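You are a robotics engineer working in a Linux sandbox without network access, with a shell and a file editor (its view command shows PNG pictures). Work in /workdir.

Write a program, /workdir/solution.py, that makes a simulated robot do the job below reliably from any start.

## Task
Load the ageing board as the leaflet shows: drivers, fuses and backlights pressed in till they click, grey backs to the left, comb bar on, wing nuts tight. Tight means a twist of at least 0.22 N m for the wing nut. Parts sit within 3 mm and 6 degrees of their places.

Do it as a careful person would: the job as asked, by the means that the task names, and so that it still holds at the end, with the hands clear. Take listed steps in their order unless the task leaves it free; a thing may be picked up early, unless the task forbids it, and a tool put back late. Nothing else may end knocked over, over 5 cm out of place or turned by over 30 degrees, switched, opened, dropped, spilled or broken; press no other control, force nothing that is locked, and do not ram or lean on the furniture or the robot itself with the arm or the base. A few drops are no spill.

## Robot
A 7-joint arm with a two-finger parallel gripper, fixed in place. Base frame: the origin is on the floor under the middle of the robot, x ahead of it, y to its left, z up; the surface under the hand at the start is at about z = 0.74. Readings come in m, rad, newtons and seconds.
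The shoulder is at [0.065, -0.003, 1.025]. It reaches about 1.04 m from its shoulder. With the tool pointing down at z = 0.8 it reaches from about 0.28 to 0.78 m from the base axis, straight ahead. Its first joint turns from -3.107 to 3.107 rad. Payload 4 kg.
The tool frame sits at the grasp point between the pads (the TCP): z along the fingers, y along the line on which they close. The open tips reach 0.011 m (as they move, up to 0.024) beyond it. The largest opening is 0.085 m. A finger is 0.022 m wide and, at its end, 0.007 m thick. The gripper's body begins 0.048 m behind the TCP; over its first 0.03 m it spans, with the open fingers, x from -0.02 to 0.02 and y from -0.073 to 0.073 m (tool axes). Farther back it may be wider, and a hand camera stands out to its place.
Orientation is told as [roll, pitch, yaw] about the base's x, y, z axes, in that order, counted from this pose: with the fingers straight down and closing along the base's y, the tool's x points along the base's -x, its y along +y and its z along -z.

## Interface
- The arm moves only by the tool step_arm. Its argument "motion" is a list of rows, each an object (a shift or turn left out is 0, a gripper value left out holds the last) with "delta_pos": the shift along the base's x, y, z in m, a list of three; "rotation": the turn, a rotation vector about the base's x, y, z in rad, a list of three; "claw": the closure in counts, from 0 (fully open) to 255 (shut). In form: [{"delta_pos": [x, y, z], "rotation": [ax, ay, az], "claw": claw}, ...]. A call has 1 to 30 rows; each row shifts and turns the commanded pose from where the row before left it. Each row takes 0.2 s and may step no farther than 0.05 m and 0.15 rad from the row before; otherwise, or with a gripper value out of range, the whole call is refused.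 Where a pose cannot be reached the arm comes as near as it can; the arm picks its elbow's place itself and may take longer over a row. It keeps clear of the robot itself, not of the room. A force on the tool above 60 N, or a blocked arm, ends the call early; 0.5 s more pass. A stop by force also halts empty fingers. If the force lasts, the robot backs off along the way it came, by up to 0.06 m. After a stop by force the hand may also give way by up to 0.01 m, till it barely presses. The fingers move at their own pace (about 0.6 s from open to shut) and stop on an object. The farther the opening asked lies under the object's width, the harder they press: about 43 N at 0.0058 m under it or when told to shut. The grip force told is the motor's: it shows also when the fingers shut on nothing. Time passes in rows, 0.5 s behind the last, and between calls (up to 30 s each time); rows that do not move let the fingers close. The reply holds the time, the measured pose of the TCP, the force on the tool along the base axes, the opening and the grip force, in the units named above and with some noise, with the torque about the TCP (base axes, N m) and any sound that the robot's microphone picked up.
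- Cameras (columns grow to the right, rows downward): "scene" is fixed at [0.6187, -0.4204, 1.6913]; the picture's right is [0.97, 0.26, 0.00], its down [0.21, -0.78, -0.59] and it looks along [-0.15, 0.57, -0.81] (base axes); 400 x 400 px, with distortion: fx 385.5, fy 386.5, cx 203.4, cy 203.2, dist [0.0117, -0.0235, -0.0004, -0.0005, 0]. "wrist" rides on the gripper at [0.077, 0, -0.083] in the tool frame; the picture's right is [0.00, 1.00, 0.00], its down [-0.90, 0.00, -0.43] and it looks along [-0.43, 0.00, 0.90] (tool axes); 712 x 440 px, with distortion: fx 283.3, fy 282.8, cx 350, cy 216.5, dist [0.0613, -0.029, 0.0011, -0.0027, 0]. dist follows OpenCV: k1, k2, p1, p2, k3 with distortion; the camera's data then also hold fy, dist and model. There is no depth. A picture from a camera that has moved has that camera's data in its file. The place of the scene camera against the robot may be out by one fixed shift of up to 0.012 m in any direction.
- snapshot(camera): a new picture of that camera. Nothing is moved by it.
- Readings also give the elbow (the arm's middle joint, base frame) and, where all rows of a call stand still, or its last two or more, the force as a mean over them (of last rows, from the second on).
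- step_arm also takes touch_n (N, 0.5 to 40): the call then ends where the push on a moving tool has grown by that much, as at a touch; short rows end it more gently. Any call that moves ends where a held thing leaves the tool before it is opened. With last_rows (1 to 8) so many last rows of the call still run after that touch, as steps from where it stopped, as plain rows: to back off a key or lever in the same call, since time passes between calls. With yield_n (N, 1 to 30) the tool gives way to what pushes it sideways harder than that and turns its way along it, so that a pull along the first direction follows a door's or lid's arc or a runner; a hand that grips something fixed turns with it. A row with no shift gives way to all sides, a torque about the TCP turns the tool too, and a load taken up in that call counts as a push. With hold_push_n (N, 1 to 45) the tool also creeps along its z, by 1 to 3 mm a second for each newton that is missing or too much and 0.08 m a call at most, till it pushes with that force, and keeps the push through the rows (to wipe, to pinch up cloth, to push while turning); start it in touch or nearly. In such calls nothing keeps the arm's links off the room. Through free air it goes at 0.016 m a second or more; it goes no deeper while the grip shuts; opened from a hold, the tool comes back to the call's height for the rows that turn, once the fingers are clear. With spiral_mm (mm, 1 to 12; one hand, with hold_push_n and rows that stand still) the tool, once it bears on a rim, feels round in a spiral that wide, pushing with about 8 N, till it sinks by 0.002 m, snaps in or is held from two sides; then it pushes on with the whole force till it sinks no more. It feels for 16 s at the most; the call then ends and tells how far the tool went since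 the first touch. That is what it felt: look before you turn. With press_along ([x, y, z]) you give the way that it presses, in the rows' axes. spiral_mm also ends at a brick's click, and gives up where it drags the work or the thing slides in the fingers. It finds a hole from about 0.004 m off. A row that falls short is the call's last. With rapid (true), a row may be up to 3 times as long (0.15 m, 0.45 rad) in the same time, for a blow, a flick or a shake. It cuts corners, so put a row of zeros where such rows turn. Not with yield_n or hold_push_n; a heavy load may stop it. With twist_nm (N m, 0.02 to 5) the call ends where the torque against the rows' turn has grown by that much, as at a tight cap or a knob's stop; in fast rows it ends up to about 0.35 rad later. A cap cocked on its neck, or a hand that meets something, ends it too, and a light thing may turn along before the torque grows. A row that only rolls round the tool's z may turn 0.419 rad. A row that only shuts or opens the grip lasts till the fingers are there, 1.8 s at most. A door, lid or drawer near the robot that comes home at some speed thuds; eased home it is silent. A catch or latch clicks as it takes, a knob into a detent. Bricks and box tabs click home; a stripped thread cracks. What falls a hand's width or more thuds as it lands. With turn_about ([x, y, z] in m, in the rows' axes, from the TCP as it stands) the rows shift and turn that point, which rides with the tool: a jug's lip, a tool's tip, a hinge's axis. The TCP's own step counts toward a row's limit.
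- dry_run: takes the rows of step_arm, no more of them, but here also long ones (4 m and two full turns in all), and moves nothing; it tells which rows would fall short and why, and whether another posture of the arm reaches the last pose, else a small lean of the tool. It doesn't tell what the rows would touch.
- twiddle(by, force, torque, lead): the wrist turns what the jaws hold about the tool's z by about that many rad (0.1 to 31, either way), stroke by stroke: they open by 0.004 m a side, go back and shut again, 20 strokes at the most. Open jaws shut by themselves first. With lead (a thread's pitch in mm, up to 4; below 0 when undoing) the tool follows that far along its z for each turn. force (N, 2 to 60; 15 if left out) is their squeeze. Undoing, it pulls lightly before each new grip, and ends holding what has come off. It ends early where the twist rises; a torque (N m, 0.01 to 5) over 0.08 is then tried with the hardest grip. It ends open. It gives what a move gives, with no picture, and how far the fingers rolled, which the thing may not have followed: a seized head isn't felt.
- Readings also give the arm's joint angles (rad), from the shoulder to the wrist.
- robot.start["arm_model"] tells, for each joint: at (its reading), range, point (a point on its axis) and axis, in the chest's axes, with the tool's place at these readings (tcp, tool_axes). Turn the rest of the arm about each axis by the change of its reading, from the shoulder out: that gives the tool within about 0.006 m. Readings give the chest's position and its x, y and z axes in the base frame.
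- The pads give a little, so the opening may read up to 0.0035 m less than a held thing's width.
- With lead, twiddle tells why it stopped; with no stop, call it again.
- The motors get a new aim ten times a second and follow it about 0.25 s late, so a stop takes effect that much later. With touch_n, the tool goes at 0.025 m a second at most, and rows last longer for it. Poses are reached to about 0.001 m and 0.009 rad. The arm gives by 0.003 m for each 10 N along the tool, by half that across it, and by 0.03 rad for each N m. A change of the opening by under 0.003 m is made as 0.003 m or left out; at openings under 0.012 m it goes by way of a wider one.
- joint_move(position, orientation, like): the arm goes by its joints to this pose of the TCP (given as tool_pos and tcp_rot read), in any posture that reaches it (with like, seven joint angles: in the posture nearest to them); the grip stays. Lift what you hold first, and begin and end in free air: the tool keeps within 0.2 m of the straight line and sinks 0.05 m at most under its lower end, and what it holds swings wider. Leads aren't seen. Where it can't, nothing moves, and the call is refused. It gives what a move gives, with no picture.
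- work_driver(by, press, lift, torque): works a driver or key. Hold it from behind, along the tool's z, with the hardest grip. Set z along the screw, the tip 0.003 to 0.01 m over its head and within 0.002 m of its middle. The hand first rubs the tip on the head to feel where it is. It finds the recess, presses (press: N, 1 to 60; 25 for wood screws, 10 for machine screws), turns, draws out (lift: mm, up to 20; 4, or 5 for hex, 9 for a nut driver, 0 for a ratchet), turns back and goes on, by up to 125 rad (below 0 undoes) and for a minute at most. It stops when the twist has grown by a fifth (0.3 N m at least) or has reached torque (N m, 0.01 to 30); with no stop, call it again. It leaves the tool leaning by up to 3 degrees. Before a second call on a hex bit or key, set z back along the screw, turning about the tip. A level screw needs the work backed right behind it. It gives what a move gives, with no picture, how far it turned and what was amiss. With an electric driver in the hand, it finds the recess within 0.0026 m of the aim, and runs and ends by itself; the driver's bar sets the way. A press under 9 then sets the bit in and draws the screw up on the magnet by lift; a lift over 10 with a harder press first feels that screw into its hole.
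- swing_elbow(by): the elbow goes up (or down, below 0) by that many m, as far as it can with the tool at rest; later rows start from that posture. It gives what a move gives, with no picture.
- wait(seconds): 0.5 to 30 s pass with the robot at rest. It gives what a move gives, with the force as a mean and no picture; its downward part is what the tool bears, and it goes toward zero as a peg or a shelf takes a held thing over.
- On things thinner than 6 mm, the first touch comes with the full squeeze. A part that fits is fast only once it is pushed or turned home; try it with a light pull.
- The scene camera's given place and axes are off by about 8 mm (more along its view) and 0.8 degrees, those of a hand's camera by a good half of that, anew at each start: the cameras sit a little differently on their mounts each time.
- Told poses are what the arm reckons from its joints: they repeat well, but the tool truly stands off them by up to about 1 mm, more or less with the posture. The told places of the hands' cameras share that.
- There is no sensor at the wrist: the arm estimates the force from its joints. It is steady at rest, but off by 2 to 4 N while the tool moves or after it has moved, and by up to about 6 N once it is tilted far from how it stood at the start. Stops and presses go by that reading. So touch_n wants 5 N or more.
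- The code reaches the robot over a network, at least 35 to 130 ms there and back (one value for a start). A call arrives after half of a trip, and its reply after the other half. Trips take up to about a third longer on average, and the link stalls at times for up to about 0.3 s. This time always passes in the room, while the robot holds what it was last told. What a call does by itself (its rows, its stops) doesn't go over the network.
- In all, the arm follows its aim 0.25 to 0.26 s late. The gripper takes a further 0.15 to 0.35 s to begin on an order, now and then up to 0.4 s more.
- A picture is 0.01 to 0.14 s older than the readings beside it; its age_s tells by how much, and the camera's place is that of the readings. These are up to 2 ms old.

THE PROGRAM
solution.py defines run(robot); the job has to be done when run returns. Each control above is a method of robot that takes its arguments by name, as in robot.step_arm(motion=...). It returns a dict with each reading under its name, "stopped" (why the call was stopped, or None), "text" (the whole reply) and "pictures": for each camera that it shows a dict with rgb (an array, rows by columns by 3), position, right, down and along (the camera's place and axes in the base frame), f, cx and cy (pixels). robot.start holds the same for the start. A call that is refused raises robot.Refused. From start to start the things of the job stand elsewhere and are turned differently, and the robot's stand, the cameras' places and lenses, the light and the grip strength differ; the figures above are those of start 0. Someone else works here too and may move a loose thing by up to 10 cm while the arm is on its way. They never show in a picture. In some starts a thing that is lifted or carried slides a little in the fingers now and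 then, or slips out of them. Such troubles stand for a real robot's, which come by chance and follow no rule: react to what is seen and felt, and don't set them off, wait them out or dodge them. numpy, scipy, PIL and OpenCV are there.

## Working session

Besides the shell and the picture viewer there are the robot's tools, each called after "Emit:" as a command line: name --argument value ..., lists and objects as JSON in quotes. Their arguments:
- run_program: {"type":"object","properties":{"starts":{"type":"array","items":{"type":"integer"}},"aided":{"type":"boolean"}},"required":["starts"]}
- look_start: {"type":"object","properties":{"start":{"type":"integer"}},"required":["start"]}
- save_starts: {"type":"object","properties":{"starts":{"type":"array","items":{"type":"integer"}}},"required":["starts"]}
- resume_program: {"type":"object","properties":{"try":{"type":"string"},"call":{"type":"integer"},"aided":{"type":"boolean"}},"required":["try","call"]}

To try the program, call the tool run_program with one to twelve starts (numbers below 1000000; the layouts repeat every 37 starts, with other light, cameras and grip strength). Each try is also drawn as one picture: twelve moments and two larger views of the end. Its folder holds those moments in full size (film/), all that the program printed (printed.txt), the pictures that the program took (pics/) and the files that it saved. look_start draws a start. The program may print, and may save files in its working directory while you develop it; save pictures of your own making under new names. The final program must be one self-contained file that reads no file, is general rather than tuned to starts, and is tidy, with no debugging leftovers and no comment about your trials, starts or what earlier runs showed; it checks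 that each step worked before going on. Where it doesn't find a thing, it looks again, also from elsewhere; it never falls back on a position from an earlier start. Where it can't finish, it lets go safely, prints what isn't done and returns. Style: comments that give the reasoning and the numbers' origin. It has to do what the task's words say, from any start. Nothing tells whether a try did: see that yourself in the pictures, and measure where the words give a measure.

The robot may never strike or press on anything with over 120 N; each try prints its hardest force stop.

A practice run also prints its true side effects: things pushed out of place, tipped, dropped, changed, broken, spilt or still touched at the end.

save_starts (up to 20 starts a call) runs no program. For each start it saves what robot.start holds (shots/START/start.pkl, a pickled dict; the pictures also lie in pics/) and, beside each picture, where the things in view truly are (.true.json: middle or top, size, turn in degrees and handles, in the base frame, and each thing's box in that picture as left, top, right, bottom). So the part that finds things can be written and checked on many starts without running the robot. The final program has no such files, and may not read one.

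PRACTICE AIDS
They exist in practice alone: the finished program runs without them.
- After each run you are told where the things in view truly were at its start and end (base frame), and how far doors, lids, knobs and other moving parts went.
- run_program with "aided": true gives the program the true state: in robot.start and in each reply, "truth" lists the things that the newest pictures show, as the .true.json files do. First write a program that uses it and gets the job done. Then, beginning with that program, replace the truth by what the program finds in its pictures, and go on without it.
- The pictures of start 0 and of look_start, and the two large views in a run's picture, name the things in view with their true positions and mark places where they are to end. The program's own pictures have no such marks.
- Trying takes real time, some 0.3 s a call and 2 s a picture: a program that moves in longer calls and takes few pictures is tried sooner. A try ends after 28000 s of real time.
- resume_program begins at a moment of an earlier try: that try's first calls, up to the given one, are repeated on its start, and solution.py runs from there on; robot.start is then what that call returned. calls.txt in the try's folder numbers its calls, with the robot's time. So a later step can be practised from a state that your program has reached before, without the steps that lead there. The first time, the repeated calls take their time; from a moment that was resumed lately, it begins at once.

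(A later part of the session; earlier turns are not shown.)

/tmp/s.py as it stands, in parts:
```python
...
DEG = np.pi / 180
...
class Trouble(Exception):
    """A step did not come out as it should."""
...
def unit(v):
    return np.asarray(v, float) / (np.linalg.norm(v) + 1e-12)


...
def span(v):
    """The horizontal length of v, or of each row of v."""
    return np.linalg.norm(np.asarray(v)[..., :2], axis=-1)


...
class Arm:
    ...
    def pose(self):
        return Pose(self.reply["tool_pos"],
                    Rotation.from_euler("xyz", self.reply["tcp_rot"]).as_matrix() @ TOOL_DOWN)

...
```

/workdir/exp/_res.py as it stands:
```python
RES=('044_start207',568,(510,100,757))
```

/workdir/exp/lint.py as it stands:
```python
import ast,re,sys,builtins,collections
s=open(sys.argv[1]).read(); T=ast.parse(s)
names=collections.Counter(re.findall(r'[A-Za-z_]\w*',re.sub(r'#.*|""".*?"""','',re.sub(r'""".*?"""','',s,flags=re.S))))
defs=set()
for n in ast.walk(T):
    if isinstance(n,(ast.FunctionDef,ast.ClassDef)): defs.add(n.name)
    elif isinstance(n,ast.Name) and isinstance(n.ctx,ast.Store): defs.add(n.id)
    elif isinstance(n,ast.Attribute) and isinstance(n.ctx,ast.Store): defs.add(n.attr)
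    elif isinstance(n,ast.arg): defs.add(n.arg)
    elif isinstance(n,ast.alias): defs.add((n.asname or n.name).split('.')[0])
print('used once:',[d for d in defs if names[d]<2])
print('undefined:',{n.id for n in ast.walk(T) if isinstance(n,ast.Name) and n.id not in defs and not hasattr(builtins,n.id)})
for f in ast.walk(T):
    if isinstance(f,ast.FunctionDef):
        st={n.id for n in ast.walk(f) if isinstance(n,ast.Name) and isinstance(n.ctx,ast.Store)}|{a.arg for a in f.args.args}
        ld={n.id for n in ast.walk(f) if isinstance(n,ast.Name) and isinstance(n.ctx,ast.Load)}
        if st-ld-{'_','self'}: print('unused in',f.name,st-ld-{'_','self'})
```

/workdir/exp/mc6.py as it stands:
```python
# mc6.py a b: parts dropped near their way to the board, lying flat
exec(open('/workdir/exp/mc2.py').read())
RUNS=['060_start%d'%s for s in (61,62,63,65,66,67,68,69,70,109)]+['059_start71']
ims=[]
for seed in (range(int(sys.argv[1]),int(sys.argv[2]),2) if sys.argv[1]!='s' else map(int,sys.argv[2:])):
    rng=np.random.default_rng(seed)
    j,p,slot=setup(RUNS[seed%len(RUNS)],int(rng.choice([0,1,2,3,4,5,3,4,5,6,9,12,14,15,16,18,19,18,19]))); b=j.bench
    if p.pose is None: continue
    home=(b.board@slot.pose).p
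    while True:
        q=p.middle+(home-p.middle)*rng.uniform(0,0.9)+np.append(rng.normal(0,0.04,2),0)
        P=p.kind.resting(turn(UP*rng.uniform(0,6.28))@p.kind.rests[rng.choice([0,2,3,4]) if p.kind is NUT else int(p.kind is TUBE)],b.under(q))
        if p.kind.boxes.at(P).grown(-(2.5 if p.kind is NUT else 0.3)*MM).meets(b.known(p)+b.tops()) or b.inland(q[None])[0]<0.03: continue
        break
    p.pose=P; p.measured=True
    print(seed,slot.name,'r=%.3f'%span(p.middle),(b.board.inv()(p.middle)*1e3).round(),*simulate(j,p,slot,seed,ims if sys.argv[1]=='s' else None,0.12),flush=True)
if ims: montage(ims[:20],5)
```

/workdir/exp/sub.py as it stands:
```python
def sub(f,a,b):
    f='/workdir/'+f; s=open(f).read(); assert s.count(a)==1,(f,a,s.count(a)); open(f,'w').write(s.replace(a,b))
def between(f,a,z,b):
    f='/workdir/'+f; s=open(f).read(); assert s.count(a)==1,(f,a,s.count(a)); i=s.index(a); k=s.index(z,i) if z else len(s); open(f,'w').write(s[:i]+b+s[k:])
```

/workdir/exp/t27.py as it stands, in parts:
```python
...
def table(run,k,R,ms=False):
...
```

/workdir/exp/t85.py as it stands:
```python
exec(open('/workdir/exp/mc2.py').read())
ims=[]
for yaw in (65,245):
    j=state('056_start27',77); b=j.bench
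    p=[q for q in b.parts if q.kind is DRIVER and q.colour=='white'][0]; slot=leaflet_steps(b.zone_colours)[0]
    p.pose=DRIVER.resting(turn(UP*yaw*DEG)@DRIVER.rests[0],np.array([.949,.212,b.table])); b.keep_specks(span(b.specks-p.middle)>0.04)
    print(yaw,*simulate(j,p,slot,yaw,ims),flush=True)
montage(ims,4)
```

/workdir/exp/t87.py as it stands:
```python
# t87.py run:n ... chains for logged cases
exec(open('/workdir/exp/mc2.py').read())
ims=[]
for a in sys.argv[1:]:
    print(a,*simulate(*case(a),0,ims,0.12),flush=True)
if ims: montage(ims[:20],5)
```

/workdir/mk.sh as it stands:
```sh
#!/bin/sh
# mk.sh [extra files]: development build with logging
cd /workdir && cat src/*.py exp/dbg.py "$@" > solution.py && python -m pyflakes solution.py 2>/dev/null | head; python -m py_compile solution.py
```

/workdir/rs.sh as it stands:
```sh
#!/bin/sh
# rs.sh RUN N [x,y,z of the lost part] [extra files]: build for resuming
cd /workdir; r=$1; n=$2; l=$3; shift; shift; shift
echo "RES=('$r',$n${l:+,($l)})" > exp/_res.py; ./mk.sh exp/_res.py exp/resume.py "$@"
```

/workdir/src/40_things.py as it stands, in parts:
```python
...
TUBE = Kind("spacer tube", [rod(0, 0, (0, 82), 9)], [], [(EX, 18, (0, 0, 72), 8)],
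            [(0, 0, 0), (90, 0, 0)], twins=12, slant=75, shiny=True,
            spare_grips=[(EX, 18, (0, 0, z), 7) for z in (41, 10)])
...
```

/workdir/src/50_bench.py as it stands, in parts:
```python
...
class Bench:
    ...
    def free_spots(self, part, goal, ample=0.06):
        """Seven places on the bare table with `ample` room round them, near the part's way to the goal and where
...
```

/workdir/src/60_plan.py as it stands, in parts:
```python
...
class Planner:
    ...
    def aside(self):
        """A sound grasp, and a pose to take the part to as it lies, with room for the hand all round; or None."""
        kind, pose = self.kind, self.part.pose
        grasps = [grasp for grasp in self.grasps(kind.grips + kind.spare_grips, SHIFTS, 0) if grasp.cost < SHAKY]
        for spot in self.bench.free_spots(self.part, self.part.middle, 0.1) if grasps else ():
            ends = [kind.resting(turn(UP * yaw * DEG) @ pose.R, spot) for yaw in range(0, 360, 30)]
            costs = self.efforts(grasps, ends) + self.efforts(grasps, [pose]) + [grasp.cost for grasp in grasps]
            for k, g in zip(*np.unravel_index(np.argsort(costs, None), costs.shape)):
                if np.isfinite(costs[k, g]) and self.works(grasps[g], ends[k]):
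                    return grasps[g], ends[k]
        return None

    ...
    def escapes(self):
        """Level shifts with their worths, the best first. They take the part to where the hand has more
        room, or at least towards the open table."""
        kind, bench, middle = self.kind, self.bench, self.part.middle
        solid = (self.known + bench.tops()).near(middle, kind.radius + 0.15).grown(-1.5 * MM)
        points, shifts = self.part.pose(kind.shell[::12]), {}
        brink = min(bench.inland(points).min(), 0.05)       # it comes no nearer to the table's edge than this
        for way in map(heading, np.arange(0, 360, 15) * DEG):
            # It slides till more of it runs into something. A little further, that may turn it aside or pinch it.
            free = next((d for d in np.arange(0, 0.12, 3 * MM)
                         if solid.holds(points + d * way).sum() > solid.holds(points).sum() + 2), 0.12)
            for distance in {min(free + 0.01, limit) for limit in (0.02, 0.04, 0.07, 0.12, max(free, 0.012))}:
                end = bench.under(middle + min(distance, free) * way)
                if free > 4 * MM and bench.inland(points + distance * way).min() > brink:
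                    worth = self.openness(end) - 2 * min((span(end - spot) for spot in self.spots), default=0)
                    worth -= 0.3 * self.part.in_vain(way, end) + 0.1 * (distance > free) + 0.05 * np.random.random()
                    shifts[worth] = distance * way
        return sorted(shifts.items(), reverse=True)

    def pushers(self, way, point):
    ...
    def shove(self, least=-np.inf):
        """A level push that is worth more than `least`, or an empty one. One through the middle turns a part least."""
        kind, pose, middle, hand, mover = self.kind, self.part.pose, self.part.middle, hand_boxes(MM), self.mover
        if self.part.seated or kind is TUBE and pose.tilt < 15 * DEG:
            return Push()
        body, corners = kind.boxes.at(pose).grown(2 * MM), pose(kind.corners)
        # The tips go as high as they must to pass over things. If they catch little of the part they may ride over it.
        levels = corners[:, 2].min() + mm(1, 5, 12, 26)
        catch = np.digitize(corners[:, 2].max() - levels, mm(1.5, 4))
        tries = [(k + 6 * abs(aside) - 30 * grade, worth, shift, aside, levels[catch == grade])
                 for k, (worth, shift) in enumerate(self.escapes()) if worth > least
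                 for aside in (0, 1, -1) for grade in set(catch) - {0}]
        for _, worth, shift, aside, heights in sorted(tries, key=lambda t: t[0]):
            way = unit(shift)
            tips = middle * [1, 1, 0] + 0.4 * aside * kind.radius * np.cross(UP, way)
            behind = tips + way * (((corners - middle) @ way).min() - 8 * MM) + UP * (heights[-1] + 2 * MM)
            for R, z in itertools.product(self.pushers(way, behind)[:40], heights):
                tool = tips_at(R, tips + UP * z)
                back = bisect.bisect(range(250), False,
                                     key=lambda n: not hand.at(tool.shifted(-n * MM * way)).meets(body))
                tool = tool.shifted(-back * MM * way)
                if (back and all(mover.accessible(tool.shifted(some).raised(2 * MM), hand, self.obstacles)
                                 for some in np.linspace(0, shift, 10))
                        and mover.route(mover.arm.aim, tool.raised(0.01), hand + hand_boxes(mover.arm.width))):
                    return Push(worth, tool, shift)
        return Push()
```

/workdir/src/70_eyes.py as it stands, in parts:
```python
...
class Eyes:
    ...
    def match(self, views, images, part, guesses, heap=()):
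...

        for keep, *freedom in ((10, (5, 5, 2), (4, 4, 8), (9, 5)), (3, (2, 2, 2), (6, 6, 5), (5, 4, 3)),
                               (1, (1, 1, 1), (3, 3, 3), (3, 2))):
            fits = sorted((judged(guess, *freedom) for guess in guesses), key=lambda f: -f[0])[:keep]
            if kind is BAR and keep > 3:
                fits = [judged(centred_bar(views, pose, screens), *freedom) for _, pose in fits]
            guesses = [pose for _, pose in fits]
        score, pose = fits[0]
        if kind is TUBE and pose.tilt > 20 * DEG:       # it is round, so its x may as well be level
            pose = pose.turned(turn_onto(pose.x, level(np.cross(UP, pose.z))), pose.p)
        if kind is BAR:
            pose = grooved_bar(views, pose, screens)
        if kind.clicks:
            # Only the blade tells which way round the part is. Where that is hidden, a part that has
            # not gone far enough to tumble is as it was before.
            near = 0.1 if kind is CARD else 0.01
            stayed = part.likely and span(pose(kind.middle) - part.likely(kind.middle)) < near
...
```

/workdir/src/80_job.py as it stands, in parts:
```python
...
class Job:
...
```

View /workdir/v/a.png

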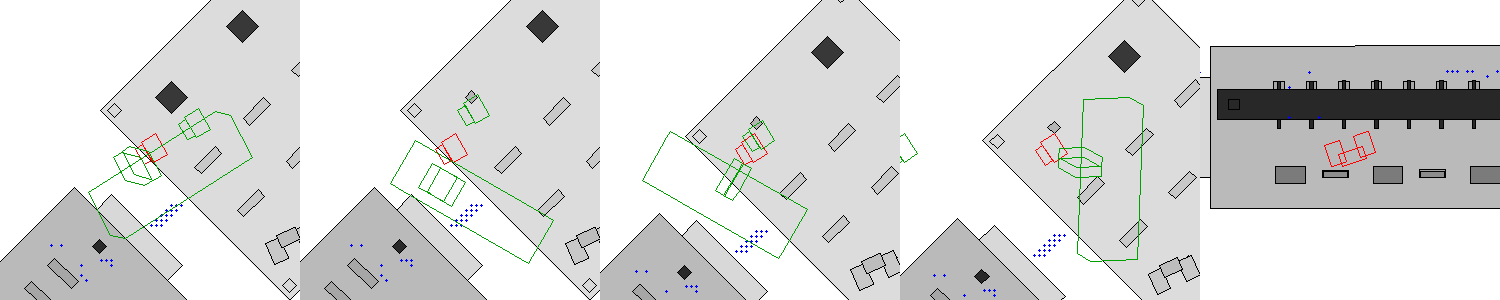

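```bash
cd /workdir && cat > /tmp/e.py <<'EOF'
exec(open('/workdir/exp/sub.py').read())
f='src/60_plan.py'
between(f,'''        tries = [(k + 6 * abs(aside) - 30 * grade''','''            way = unit(shift)''','''        tries = [(worth - 0.08 * abs(aside) - 0.4 * (grade == 1), shift, aside, levels[catch == grade])
                 for worth, shift in self.escapes() for aside in (0, 1, -1) for grade in set(catch) - {0}]
        for worth, shift, aside, heights in sorted((t for t in tries if t[0] > least), key=lambda t: -t[0]):
''')
sub(f,'''        """Level shifts with their worths, the best first. They take the part to where the hand has more
        room, or at least towards the open table."""''','''        """Level shifts, each with its worth: how much room the hand has where it takes the part, less
        the way from there to the open table."""''')
sub(f,"points, shifts = self.part.pose(kind.shell[::12]), {}","points = self.part.pose(kind.shell[::12])")
sub(f,'''                    shifts[worth] = distance * way
        return sorted(shifts.items(), reverse=True)
''','''                    yield worth, distance * way
''')
sub(f,'''        """A level push that is worth more than `least`, or an empty one. One through the middle turns a part least."""''','''        """The best push that is worth over `least`, or an empty one. One through the middle turns a part least."""''')
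sub(f,'''        for spot in self.bench.free_spots(self.part, self.part.middle, 0.1) if grasps else ():
''','''        spots = [spot for spot in self.bench.free_spots(self.part, pose.p, 0.1) if span(spot - pose.p) > 0.06]
        for spot in spots if grasps else ():
''')
EOF
python /tmp/e.py; awk 'length>120{print FILENAME":"FNR}' src/*.py; (timeout 570 python exp/mc6.py s 54 56 66 88 92 5 29 99 101 > /tmp/a0.txt 2>&1 & (python exp/t85.py; python exp/t87.py 060s69:223 060s69:323 058s27:814) > /tmp/a1.txt 2>&1; wait); cat /tmp/a0.txt /tmp/a1.txt | cut -c1-300
```

```text
54 fuse of the orange zone r=0.791 [223.  43. -14.] LIFT-spacer tube[-548.  -68.] push[ 31. 116.]/24/w0.32 push[-85.  85.]/24/w0.73 PLAN (68s)
56 fuse of the white zone r=0.517 [101. -14.   2.] push[-10. -39.]/12/w0.18 PLAN (20s)
66 left wing nut r=0.510 [-17. -86. -15.] push[  60. -104.]/12/w0.85 PLAN (15s)
88 white backlight 1 r=0.514 [-156.  -34.    1.] push[-61. -35.]/12/w-0.08 PLAN (12s)
92 fuse of the orange zone r=0.700 [299. -15. -15.] push[ 85. -85.]/12/w0.52 push[ -60. -104.]/36/w0.79 PLAN (16s)
5 orange backlight 3 r=0.778 [-178.  134.  -20.] push[-85.  85.]/12/w-0.20 push[-10.  17.]/12/w-0.19 push[-49.  49.]/24/w-0.18 push[-104.   60.]/24/w-0.02 PLAN (18s)
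29 left wing nut r=0.436 [ 30. -61.  10.] push[  -0. -120.]/12/w0.10 PLAN (13s)
99 right wing nut r=0.645 [170. -50. -14.] push[ -31. -116.]/36/w0.45 PLAN (13s)
101 fuse of the orange zone r=0.721 [271.  -4. -15.] push[-55. -55.]/0/w0.72 push[  5. -17.]/0/w0.09 push[-36. -21.]/12/w0.77 PLAN (34s)
65 LIFT-spacer tube[-547. -132.] push[ -0. -70.]/48/w-0.24 LIFT-spacer tube[-547.    9.] PLAN (82s)
245 LIFT-spacer tube[-547. -132.] push[ -0. -70.]/48/w-0.34 LIFT-spacer tube[-547.    9.] PLAN (64s)
060s69:223 LIFT-wing nut[-550. -150.] PLAN (14s)
060s69:323 SHOVE-wing nut-push[ -60. -104.]/24/w0.38 push[ -0. -20.]/0/w0.28 push[-10. -17.]/12/w0.36 PLAN (96s)
058s27:814 push[-116.  -31.]/36/w0.81 PLAN (13s)
```

```bash
cd /workdir && ./mk.sh; cat src/*.py > /tmp/s.py; python exp/lint.py /tmp/s.py
```

```text
used once: ['__add__', '__matmul__', '__call__', '__getitem__']
undefined: {'trouble', 'refusal'}
```

Emit:
run_program --starts '[69,138,65]'

```text
start 69: the program ran to its end; ended at 1850 s after 895 calls; force stops 0; side effects: none; picture: runs/061_start69/film.png
truly, at the start (base frame, m): blue comb bar middle [0.368, -0.01, 0.747], turned -100.0 degrees; silver spacer tube middle [0.552, -0.315, 0.785], turned -90.0 degrees; silver spacer tube middle [0.552, -0.395, 0.785], turned -90.0 degrees; white plug-in backlight middle [0.47, 0.271, 0.786], turned -90.0 degrees; white plug-in backlight middle [0.545, 0.334, 0.786], turned -90.0 degrees; white plug-in backlight middle [0.395, 0.204, 0.786], turned -90.0 degrees; green plug-in backlight middle [0.395, 0.334, 0.786], turned -90.0 degrees; green plug-in backlight middle [0.545, 0.204, 0.786], turned -90.0 degrees; green plug-in backlight middle [0.47, 0.336, 0.786], turned -90.0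 degrees; orange plug-in backlight middle [0.545, 0.269, 0.786], turned -90.0 degrees; orange plug-in backlight middle [0.47, 0.204, 0.786], turned -90.0 degrees; orange plug-in backlight middle [0.395, 0.269, 0.786], turned -90.0 degrees; green driver block middle [0.291, -0.254, 0.747], turned -149.0 degrees; orange driver block middle [0.602, -0.138, 0.747], turned 3.0 degrees; white driver block middle [0.366, -0.313, 0.75], turned 154.0 degrees; purple fuse middle [0.445, -0.3, 0.757], turned -90.0 degrees
truly, at the end (base frame, m): blue comb bar middle [0.508, -0.051, 0.851], turned 90.0 degrees; silver spacer tube middle [0.508, -0.19, 0.803], turned -120.0 degrees; white plug-in backlight middle [0.508, 0.028, 0.806], turned -90.0 degrees; white plug-in backlight middle [0.508, 0.002, 0.806], turned -90.0 degrees; white plug-in backlight middle [0.507, 0.054, 0.806], turned -90.0 degrees; green plug-in backlight middle [0.507, -0.05, 0.806], turned -90.0 degrees; green plug-in backlight middle [0.508, -0.024, 0.806], turned -90.0 degrees; green plug-in backlight middle [0.507, -0.076, 0.806], turned -90.0 degrees; orange plug-in backlight middle [0.507, -0.154, 0.806], turned -90.0 degrees; orange plug-in backlight middle [0.508, -0.102, 0.806], turned -90.0 degrees; orange plug-in backlight middle [0.508, -0.128, 0.806], turned -90.0 degrees; green driver block middle [0.452, -0.033, 0.779], turned -90.0 degrees; orange driver block middle [0.452, -0.111, 0.779], turned -90.0 degrees; white driver block middle [0.452, 0.045, 0.779], turned 90.0 degrees; purple fuse middle [0.452, 0.009, 0.775], turned 90.0 degrees; purple fuse middle [0.452, -0.069, 0.775], turned -90.0 degrees
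The board is loaded.

start 138: the program ran to its end; ended at 2071 s after 1015 calls; force stops 0; side effects: none; picture: runs/061_start138/film.png
truly, at the start (base frame, m): blue comb bar middle [0.428, 0.229, 0.747], turned -49.0 degrees; silver spacer tube middle [0.79, 0.203, 0.785], turned -45.0 degrees; silver spacer tube middle [0.846, 0.146, 0.785], turned -45.0 degrees; white plug-in backlight middle [0.317, 0.559, 0.786], turned -45.0 degrees; white plug-in backlight middle [0.326, 0.657, 0.786], turned -45.0 degrees; white plug-in backlight middle [0.312, 0.459, 0.786], turned -45.0 degrees; green plug-in backlight middle [0.22, 0.551, 0.786], turned -45.0 degrees; green plug-in backlight middle [0.418, 0.565, 0.786], turned -45.0 degrees; green plug-in backlight middle [0.271, 0.605, 0.786], turned -45.0 degrees; orange plug-in backlight middle [0.372, 0.611, 0.786], turned -45.0 degrees; orange plug-in backlight middle [0.365, 0.512, 0.786], turned -45.0 degrees; orange plug-in backlight middle [0.266, 0.505, 0.786], turned -45.0 degrees; green driver block middle [0.528, 0.236, 0.747], turned 159.0 degrees; orange driver block middle [0.575, 0.103, 0.747], turned -99.0 degrees; white driver block middle [0.949, 0.212, 0.747], turned 65.0 degrees; purple fuse middle [0.703, 0.138, 0.757], turned -45.0 degrees
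truly, at the end (base frame, m): blue comb bar middle [0.572, 0.359, 0.851], turned -45.0 degrees; silver spacer tube middle [0.472, 0.459, 0.803], turned -68.0 degrees; silver spacer tube middle [0.67, 0.26, 0.803], turned 172.0 degrees; white plug-in backlight middle [0.516, 0.414, 0.806], turned -45.0 degrees; white plug-in backlight middle [0.534, 0.396, 0.806], turned -45.0 degrees; white plug-in backlight middle [0.497, 0.432, 0.806], turned -45.0 degrees; green plug-in backlight middle [0.571, 0.359, 0.806], turned -45.0 degrees; green plug-in backlight middle [0.553, 0.377, 0.806], turned -45.0 degrees; green plug-in backlight middle [0.589, 0.34, 0.806], turned -45.0 degrees; orange plug-in backlight middle [0.645, 0.285, 0.806], turned -45.0 degrees; orange plug-in backlight middle [0.608, 0.322, 0.806], turned -45.0 degrees; orange plug-in backlight middle [0.626, 0.304, 0.806], turned -45.0 degrees; green driver block middle [0.52, 0.332, 0.779], turned 135.0 degrees; orange driver block middle [0.575, 0.276, 0.779], turned 135.0 degrees; white driver block middle [0.465, 0.387, 0.779], turned -45.0 degrees; purple fuse middle [0.49, 0.361, 0.775], turned -45.0 degrees
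The board is loaded.

start 65: the program ran to its end; ended at 1689 s after 830 calls; force stops 0; side effects: none; picture: runs/061_start65/film.png
truly, at the start (base frame, m): blue comb bar middle [0.444, 0.162, 0.747], turned -69.0 degrees; silver spacer tube middle [0.79, 0.132, 0.785], turned -45.0 degrees; silver spacer tube middle [0.846, 0.076, 0.785], turned -45.0 degrees; white plug-in backlight middle [0.317, 0.489, 0.786], turned -45.0 degrees; white plug-in backlight middle [0.326, 0.586, 0.786], turned -45.0 degrees; white plug-in backlight middle [0.312, 0.388, 0.786], turned -45.0 degrees; green plug-in backlight middle [0.22, 0.48, 0.786], turned -45.0 degrees; green plug-in backlight middle [0.418, 0.494, 0.786], turned -45.0 degrees; green plug-in backlight middle [0.271, 0.535, 0.786], turned -45.0 degrees; orange plug-in backlight middle [0.372, 0.54, 0.786], turned -45.0 degrees; orange plug-in backlight middle [0.365, 0.441, 0.786], turned -45.0 degrees; orange plug-in backlight middle [0.266, 0.434, 0.786], turned -45.0 degrees; green driver block middle [0.773, 0.213, 0.747], turned 122.0 degrees; orange driver block middle [0.724, 0.184, 0.747], turned 51.0 degrees; white driver block middle [0.681, -0.025, 0.75], turned -109.0 degrees; purple fuse middle [0.703, 0.067, 0.757], turned -45.0 degrees
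truly, at the end (base frame, m): blue comb bar middle [0.572, 0.288, 0.851], turned 135.0 degrees; silver spacer tube middle [0.473, 0.387, 0.803], turned 34.0 degrees; silver spacer tube middle [0.671, 0.19, 0.803], turned -105.0 degrees; white plug-in backlight middle [0.516, 0.343, 0.806], turned -45.0 degrees; white plug-in backlight middle [0.534, 0.325, 0.806], turned -45.0 degrees; white plug-in backlight middle [0.497, 0.361, 0.806], turned -45.0 degrees; green plug-in backlight middle [0.571, 0.289, 0.806], turned -45.0 degrees; green plug-in backlight middle [0.552, 0.306, 0.806], turned -45.0 degrees; green plug-in backlight middle [0.589, 0.27, 0.806], turned -45.0 degrees; orange plug-in backlight middle [0.644, 0.214, 0.806], turned -45.0 degrees; orange plug-in backlight middle [0.608, 0.251, 0.806], turned -45.0 degrees; orange plug-in backlight middle [0.626, 0.233, 0.807], turned -45.0 degrees; green driver block middle [0.52, 0.261, 0.779], turned -45.0 degrees; orange driver block middle [0.575, 0.206, 0.779], turned -45.0 degrees; white driver block middle [0.465, 0.316, 0.779], turned 135.0 degrees; purple fuse middle [0.49, 0.291, 0.775], turned -45.0 degrees
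The board is loaded.
```

```bash
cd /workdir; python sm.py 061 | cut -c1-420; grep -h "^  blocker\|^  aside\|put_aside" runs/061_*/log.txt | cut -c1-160
```

```text
## 061_start138 t 2071 unwinds 0 forcestops 0 
  white driver #91: NOPLAN SHOVE ASIDE-spacer x0.74 NOPLAN SHOVE NOPLAN x0.95 NOPLAN SHOVE (w24 d9.4 60>-30s) ASIDE-spacer x0.70 (w24 d9.4 60>-30s) x0.91 (w14 d11.0 -25>65s) x0.93 (w14 d11.0 -40>50H) 
  right spacer tube #643: (w18 d8.2 -40>50s) x0.89 (w18 d9.8 5>5s) !is not where it was#672 x0.89 (w18 d10.0 5>5s) x0.76 (w18 d6.9 -35>55H) slip#708 x0.80 (w18 d6.9 -40>50H) 
## 061_start65 t 1689 unwinds 0 forcestops 0 
  orange driver #189: NOPLAN SHOVE ASIDE-spacer x0.59 (w24 d11.0 0>0s) x0.94 (w24 d7.3 65>-25H) 
## 061_start69 t 1850 unwinds 0 forcestops 0 
  right wing nut #628: (w38 d5.4 -30>32s) x0.77 (w38 d10.7 0>-0H) slip#671 x x x x0.54 x x0.83 (w38 d3.3 -35>58s) x0.75 (w38 d10.7 -0>-0H) 
  blocker spacer tube [845.6 145.7 744.7] [-45.1   0.    0. ]
  aside spacer tube w=18/24 d=10.7 yaw 35 lean 30 roll -0 -> stage yaw -38 lean 30 at [ 80. 640. 740.] tilt 0 (5.7s)
  put_aside True [ 79.5 639.3 822.4] [-142.4    0.   180. ] (9.6s)
  blocker spacer tube [789.1 202.4 744.8] [-45.1   0.    0. ]
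  aside spacer tube w=18/24 d=10.9 yaw 31 lean 20 roll -0 -> stage yaw -1 lean 20 at [180. 740. 740.] tilt 0 (7.6s)
  put_aside True [179.8 738.6 740.4] [-9.6  0.   0. ] (23.0s)
  blocker spacer tube [789.4 131.6 744.6] [-45.   0.   0.]
  aside spacer tube w=18/24 d=10.7 yaw 36 lean 15 roll 0 -> stage yaw 37 lean 15 at [560.  80. 740.] tilt 0 (10.9s)
  put_aside True [559.   79.9 739.8] [-35.1   0.    0. ] (30.0s)
```

```bash
cd /workdir && cat > /tmp/e.py <<'EOF'
exec(open('/workdir/exp/sub.py').read())
sub('src/70_eyes.py','''        if kind is TUBE and pose.tilt > 20 * DEG:''','''        if kind is TUBE and pose.z[2] < 0:              # its ends are alike
            pose = pose @ kind.flips[1]
        if kind is TUBE and pose.tilt > 20 * DEG:''')
EOF
python /tmp/e.py; cat exp/resume.py; cat exp/x_stop2.py; sed -n '1,3p;212,219p;229,238p' runs/060_start69/calls.txt | cut -c1-120; grep -E "^    #(21[2-9]|23[0-7]) " runs/060_start69/log.txt | cut -c1-110
```

```text
# resume harness: RES=(run, picture number) must be defined before this file
def _ps(o): return None if o is None else Pose(o[1],o[2])
_K=Kinematics(pickle.load(open('/workdir/shots/%d/start.pkl'%(int(RES[0].split('start')[1])%37),'rb')))
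Kinematics.__init__=lambda s,x:s.__dict__.update(_K.__dict__)
def _survey(self):
    e=[e for e in pickle.load(open(f'/workdir/runs/{RES[0]}/log.pkl','rb')) if e['n']<=RES[1]][-1]; b=self.bench
    b.board,b.plate,b.rack,b.leaflet=map(_ps,e['fix']); b.table=e['table']; b.rim=ConvexHull(e['rim']); b.zone_colours=e['zones']
    b.specks,b.speck_colours=e['specks'][0].astype(float),e['specks'][1].astype(int)
    KINDS={k.name:k for k in (DRIVER,FUSE,CARD,TUBE,BAR,NUT)}
    for name,col,pose,f in e['parts']:
        p=Part(KINDS[name],col,_ps(pose)); p.fitted=f; p.measured=f or p.kind in (DRIVER,BAR,NUT); b.parts.append(p)
        if p.pose is None and len(RES)>2: p.likely=pose_with(np.eye(3),p.kind.middle,mm(*RES[2]))
    self.mount=_ps(e['mount']); self.gain=e['gain']
    note('== white driver')
Eyes.survey=_survey
_ldr=Job.load
def _ldr2(self,slot):
    if any(p.fitted and p.kind is slot.kind and span(p.pose.p-(self.bench.board@slot.pose).p)<0.01 for p in self.bench.parts):
        self.undone.remove(slot.name); return True
    return _ldr(self,slot)
Job.load=_ldr2


_ld=Job.load
def _ld2(s,slot):
    if any(p.pose is None for p in s.bench.parts) and slot.name=='white driver' or slot.name=='green backlight 1': raise Trouble('dev stop')
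    return _ld(s,slot)
Job.load=_ld2
1 1.4 s step_arm
2 9.6 s joint_move
3 9.8 s snapshot
212 419.9 s step_arm
213 421.7 s step_arm
214 423.6 s step_arm
215 424.6 s step_arm
216 426.0 s step_arm
217 427.9 s step_arm
218 429.9 s step_arm
219 430.0 s snapshot
229 477.0 s step_arm
230 478.4 s step_arm
231 480.6 s step_arm
232 480.7 s snapshot
233 482.8 s step_arm
234 482.9 s snapshot
235 485.0 s step_arm
236 485.1 s snapshot
237 495.0 s step_arm
238 497.2 s swing_elbow
    #212 2 t=420 p=[ 441.9 -300.7  783. ] e=[-0.2  0.   0.1] er=[-0.1 -0.  -0.1] F=[0.5  1.09 1.76] Tz=0.04 w=
    #213 6 t=422 p=[ 438.3 -300.4  817.1] e=[-0.6  0.3 -0.7] er=[-0.1 -0.  -0.1] F=[-0.09  0.2  -0.3 ] Tz=0.02
    #214 12 t=424 p=[ 399.7 -187.7  819. ] e=[ 19.3 -40.1  -0.3] er=[  0.5  -0.6 -20.1] F=[0.6 0.2 0.8] Tz=-0.
    #215 2 t=425 p=[ 399.9 -187.7  819.2] e=[0.2 0.  0.2] er=[ 0.1 -0.  -0. ] F=[ 0.41 -0.17  0.74] Tz=-0.07 w
    #216 2 t=426 p=[ 399.9 -187.7  819.2] e=[0.2 0.  0.2] er=[ 0.1 -0.  -0. ] F=[ 0.34 -0.21  0.95] Tz=-0.08 w
    #217 6 t=428 p=[ 397.9 -189.5  854.4] e=[ 0.2 -0.1  0.5] er=[ 0.1 -0.  -0. ] F=[0.07 0.57 0.45] Tz=-0.04 w
    #218 7 t=430 p=[372.6 -89.  830.5] e=[0.3 0.2 0.2] er=[ 0.1 -0.2 -0.1] F=[0.86 1.15 0.76] Tz=-0.02 w=85.1 
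    #219 picture
    #230 4 t=478 p=[ 401.7 -219.4  808.3] e=[ 0.3 -0.2  0.5] er=[0. 0. 0.] F=[1.12 0.09 1.8 ] Tz=-0.11 w=0.0 
    #231 8 t=481 p=[360.9 -95.8 823.1] e=[-0.  -0.2  0.3] er=[ 0.1 -0.1  0.3] F=[-0.14  0.68  0.39] Tz=-0.14 w
    #232 picture
    #233 7 t=483 p=[ 399.1 -199.9  822.9] e=[ 0.1 -0.1  0.1] er=[ 0.1 -0.1  0.3] F=[0.04 1.03 0.44] Tz=0.04 w=
    #234 picture
    #235 7 t=485 p=[ 292.5 -231.3  822.9] e=[-0.2  0.5  0.1] er=[ 0.1 -0.1  0.3] F=[0.17 0.84 1.94] Tz=-0.03 w
    #236 picture
    #237 15 t=495 p=[ 278.1 -218.3  813.6] e=[ 0.4 -0.8  0.8] er=[-0.2  0.1  0.2] F=[ 0.62 -0.86  0.92] Tz=0.1
```

```bash
cd /workdir && cat > exp/x_stop3.py <<'EOF'


_ld=Job.load
def _ld2(s,slot):
    if slot.name=='white backlight 1': raise Trouble('dev stop')
    return _ld(s,slot)
Job.load=_ld2
EOF
./rs.sh 060_start69 236 "390,-200,743" exp/x_stop3.py
```

```text
(no output)
```

Emit:
resume_program --try "060_start69" --call 236

```text
start 69: the program crashed; ended at 485 s after 0 calls; force stops 0; side effects: none; picture: runs/062_start69/film.png
truly, at the start (base frame, m): blue comb bar middle [0.368, -0.01, 0.747], turned -100.0 degrees; silver spacer tube middle [0.552, -0.315, 0.785], turned -90.0 degrees; silver spacer tube middle [0.552, -0.395, 0.785], turned -90.0 degrees; white plug-in backlight middle [0.47, 0.271, 0.786], turned -90.0 degrees; white plug-in backlight middle [0.545, 0.334, 0.786], turned -90.0 degrees; white plug-in backlight middle [0.395, 0.204, 0.786], turned -90.0 degrees; green plug-in backlight middle [0.395, 0.334, 0.786], turned -90.0 degrees; green plug-in backlight middle [0.545, 0.204, 0.786], turned -90.0 degrees; green plug-in backlight middle [0.47, 0.336, 0.786], turned -90.0 degrees; orange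 plug-in backlight middle [0.545, 0.269, 0.786], turned -90.0 degrees; orange plug-in backlight middle [0.47, 0.204, 0.786], turned -90.0 degrees; orange plug-in backlight middle [0.395, 0.269, 0.786], turned -90.0 degrees; green driver block middle [0.291, -0.254, 0.747], turned -149.0 degrees; orange driver block middle [0.602, -0.138, 0.747], turned 3.0 degrees; white driver block middle [0.366, -0.313, 0.75], turned 154.0 degrees; purple fuse middle [0.445, -0.3, 0.757], turned -90.0 degrees
truly, at the end (base frame, m): blue comb bar middle [0.368, -0.01, 0.747], turned -100.0 degrees; silver spacer tube middle [0.552, -0.315, 0.785], turned -90.0 degrees; silver spacer tube middle [0.552, -0.395, 0.785], turned -90.0 degrees; white plug-in backlight middle [0.47, 0.271, 0.786], turned -90.0 degrees; white plug-in backlight middle [0.545, 0.334, 0.786], turned -90.0 degrees; white plug-in backlight middle [0.395, 0.204, 0.786], turned -90.0 degrees; green plug-in backlight middle [0.395, 0.334, 0.786], turned -90.0 degrees; green plug-in backlight middle [0.47, 0.336, 0.786], turned -90.0 degrees; orange plug-in backlight middle [0.47, 0.204, 0.786], turned -90.0 degrees; orange plug-in backlight middle [0.395, 0.269, 0.786], turned -90.0 degrees; purple fuse middle [0.388, -0.2, 0.742], turned -148.0 degrees; purple fuse middle [0.445, -0.355, 0.757], turned -90.0 degrees; purple fuse middle [0.445, -0.41, 0.757], turned -90.0 degrees; wing nut middle [0.374, -0.202, 0.748], turned 93.0 degrees; wing nut middle [0.382, -0.39, 0.752], turned 28.0 degrees
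Traceback (most recent call last):
  File "solution.py", line 2629, in <module>
    _K=Kinematics(pickle.load(open('/workdir/shots/%d/start.pkl'%(int(RES[0].split('start')[1])%37),'rb')))
                              ~~~~^^^^^^^^^^^^^^^^^^^^^^^^^^^^^^^^^^^^^^^^^^^^^^^^^^^^^^^^^^^^^^^^^^^^^^^
FileNotFoundError: [Errno 2] No such file or directory: '/workdir/shots/32/start.pkl'
```

Emit:
save_starts --starts '[32]'

```text
shots/32: start.pkl, pics/000_scene.true.json, pics/000_wrist.true.json
```

Emit:
resume_program --try "060_start69" --call 236

```text
start 69: the program ran to its end; ended at 1005 s after 201 calls; force stops 0; side effects: none; picture: runs/064_start69/film.png
truly, at the start (base frame, m): blue comb bar middle [0.368, -0.01, 0.747], turned -100.0 degrees; silver spacer tube middle [0.552, -0.315, 0.785], turned -90.0 degrees; silver spacer tube middle [0.552, -0.395, 0.785], turned -90.0 degrees; white plug-in backlight middle [0.47, 0.271, 0.786], turned -90.0 degrees; white plug-in backlight middle [0.545, 0.334, 0.786], turned -90.0 degrees; white plug-in backlight middle [0.395, 0.204, 0.786], turned -90.0 degrees; green plug-in backlight middle [0.395, 0.334, 0.786], turned -90.0 degrees; green plug-in backlight middle [0.545, 0.204, 0.786], turned -90.0 degrees; green plug-in backlight middle [0.47, 0.336, 0.786], turned -90.0 degrees; orange plug-in backlight middle [0.545, 0.269, 0.786], turned -90.0 degrees; orange plug-in backlight middle [0.47, 0.204, 0.786], turned -90.0 degrees; orange plug-in backlight middle [0.395, 0.269, 0.786], turned -90.0 degrees; green driver block middle [0.291, -0.254, 0.747], turned -149.0 degrees; orange driver block middle [0.602, -0.138, 0.747], turned 3.0 degrees; white driver block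 middle [0.366, -0.313, 0.75], turned 154.0 degrees; purple fuse middle [0.445, -0.3, 0.757], turned -90.0 degrees
truly, at the end (base frame, m): blue comb bar middle [0.368, -0.01, 0.747], turned -100.0 degrees; silver spacer tube middle [0.552, -0.315, 0.785], turned -90.0 degrees; silver spacer tube middle [0.552, -0.395, 0.785], turned -90.0 degrees; white plug-in backlight middle [0.47, 0.271, 0.786], turned -90.0 degrees; white plug-in backlight middle [0.545, 0.334, 0.786], turned -90.0 degrees; white plug-in backlight middle [0.395, 0.204, 0.786], turned -90.0 degrees; green plug-in backlight middle [0.395, 0.334, 0.786], turned -90.0 degrees; green plug-in backlight middle [0.545, 0.204, 0.786], turned -90.0 degrees; green plug-in backlight middle [0.47, 0.336, 0.786], turned -90.0 degrees; orange plug-in backlight middle [0.545, 0.269, 0.786], turned -90.0 degrees; orange plug-in backlight middle [0.47, 0.204, 0.786], turned -90.0 degrees; orange plug-in backlight middle [0.395, 0.269, 0.786], turned -90.0 degrees; green driver block middle [0.452, -0.033, 0.779], turned -90.0 degrees; orange driver block middle [0.452, -0.111, 0.779], turned -90.0 degrees; white driver block middle [0.452, 0.045, 0.779], turned 90.0 degrees; purple fuse middle [0.452, 0.009, 0.775], turned -90.0 degrees
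Stopped: dev stop.
Not done: white backlight 1, white backlight 2, white backlight 3, green backlight 1, green backlight 2, green backlight 3, orange backlight 1, orange backlight 2, orange backlight 3, left spacer tube, right spacer tube, comb bar, left wing nut, right wing nut
```

```bash
cd /workdir; grep -E "^  (drag|try-drag|ENTER|plan|!!|blocker|aside|put_aside)|^==" runs/064_start69/log.txt | cut -c1-170
```

```text
== white driver
  ENTER purple fuse [ 393.5 -208.   742.1] [-145.6   -5.8   83.9] (0.0s)
== fuse of the white zone
  plan NONE [ 393.5 -208.   742.1] [-145.6   -5.8   83.9] (1.0s)
  drag ('[ 386.2 -176.3  771.4] [-116.7  -34.6  169.4]', array([ 17., -10.,   0.]), np.float64(-1.06)) (48.4s)
  try-drag ('[ 401.5 -176.4  764.6] [-120.    0.  180.]', array([ -60., -104.,    0.]), np.float64(0.55)) (5.1s)
  blocker wing nut [ 365.9 -204.9  747.7] [65.  0. 90.]
  aside NONE [ 365.9 -204.9  747.7] [65.  0. 90.] (0.6s)
  drag ('[ 391.5 -180.6  775.9] [-120.    0.  180.]', array([ -60., -104.,    0.]), np.float64(0.5)) (2.5s)
  ENTER white wing nut [ 355.8 -206.5  747.7] [60.  0. 90.] (0.0s)
  ENTER purple fuse [ 393.8 -208.1  742.2] [-146.5    0.    90. ] (0.0s)
  put_aside True [ 355.8 -206.5  747.7] [60.  0. 90.] (30.5s)
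  plan NONE [ 393.8 -208.1  742.2] [-146.5    0.    90. ] (0.7s)
  drag ('[ 391.  -174.8  767.1] [-75.6   8.5 171.5]', array([ 10., -39.,   0.]), np.float64(0.33)) (5.8s)
  try-drag None (5.0s)
  plan fuse w=19/29 d=4.0 yaw -30 lean -5 roll 0 -> stage yaw 90 lean -5 at [621. -30. 745.] tilt 90 (6.2s)
  blocker wing nut [ 355.8 -206.5  747.7] [60.  0. 90.]
  aside NONE [ 355.8 -206.5  747.7] [60.  0. 90.] (0.6s)
  drag ('[ 373.3 -178.7  768.9] [-105.    0. -180.]', array([ -31., -116.,    0.]), np.float64(0.57)) (3.9s)
  ENTER purple fuse [ 393.6 -208.4  742.2] [-147.1   -0.    90. ] (0.0s)
  ENTER white wing nut [ 332.  -296.   747.1] [129.3  16.8 -89.8] (0.0s)
  put_aside True [ 332.  -296.   747.1] [129.3  16.8 -89.8] (39.1s)
  plan fuse w=19/29 d=4.0 yaw -30 lean -5 roll 0 -> stage yaw 90 lean -5 at [621. -30. 745.] tilt 90 (4.8s)
  ENTER purple fuse [622.2 -28.8 742.2] [-4.8  0.  90. ] (0.0s)
  plan fuse w=19/29 d=3.2 yaw 91 lean 60 roll -0 -> stage yaw -145 lean -30 at [ 446. -300.  748.] tilt 0 (2.3s)
  plan fuse w=5/15 d=9.2 yaw -56 lean -5 roll 0 -> HOME yaw 89 lean -5 at [452.   9. 764.] tilt 0 (0.2s)
== fuse of the green zone
  plan fuse w=5/15 d=5.0 yaw -52 lean 0 roll 0 -> HOME yaw -81 lean 0 at [452. -69. 764.] tilt 0 (4.8s)
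== fuse of the orange zone
  plan fuse w=5/15 d=9.2 yaw -47 lean -5 roll 0 -> HOME yaw -72 lean -5 at [ 452. -147.  764.] tilt 0 (0.4s)
```

```bash
cd /workdir; cp -r src old/src_064; ./mk.sh; tail -3 solution.py | cut -c1-100
```

```text
_wrap(Job,'put_aside',lambda r,s,t:'  put_aside %s %s'%(r,pp(t.pose)),before=lambda s,t:'  blocker %
_wrap(Job,'lay_down',lambda r,s,*a:'  laid down')
_wrap(Job,'refuge',lambda r,s:'  refuge %s'%('origin' if r is s.origin else pp(r)))
```

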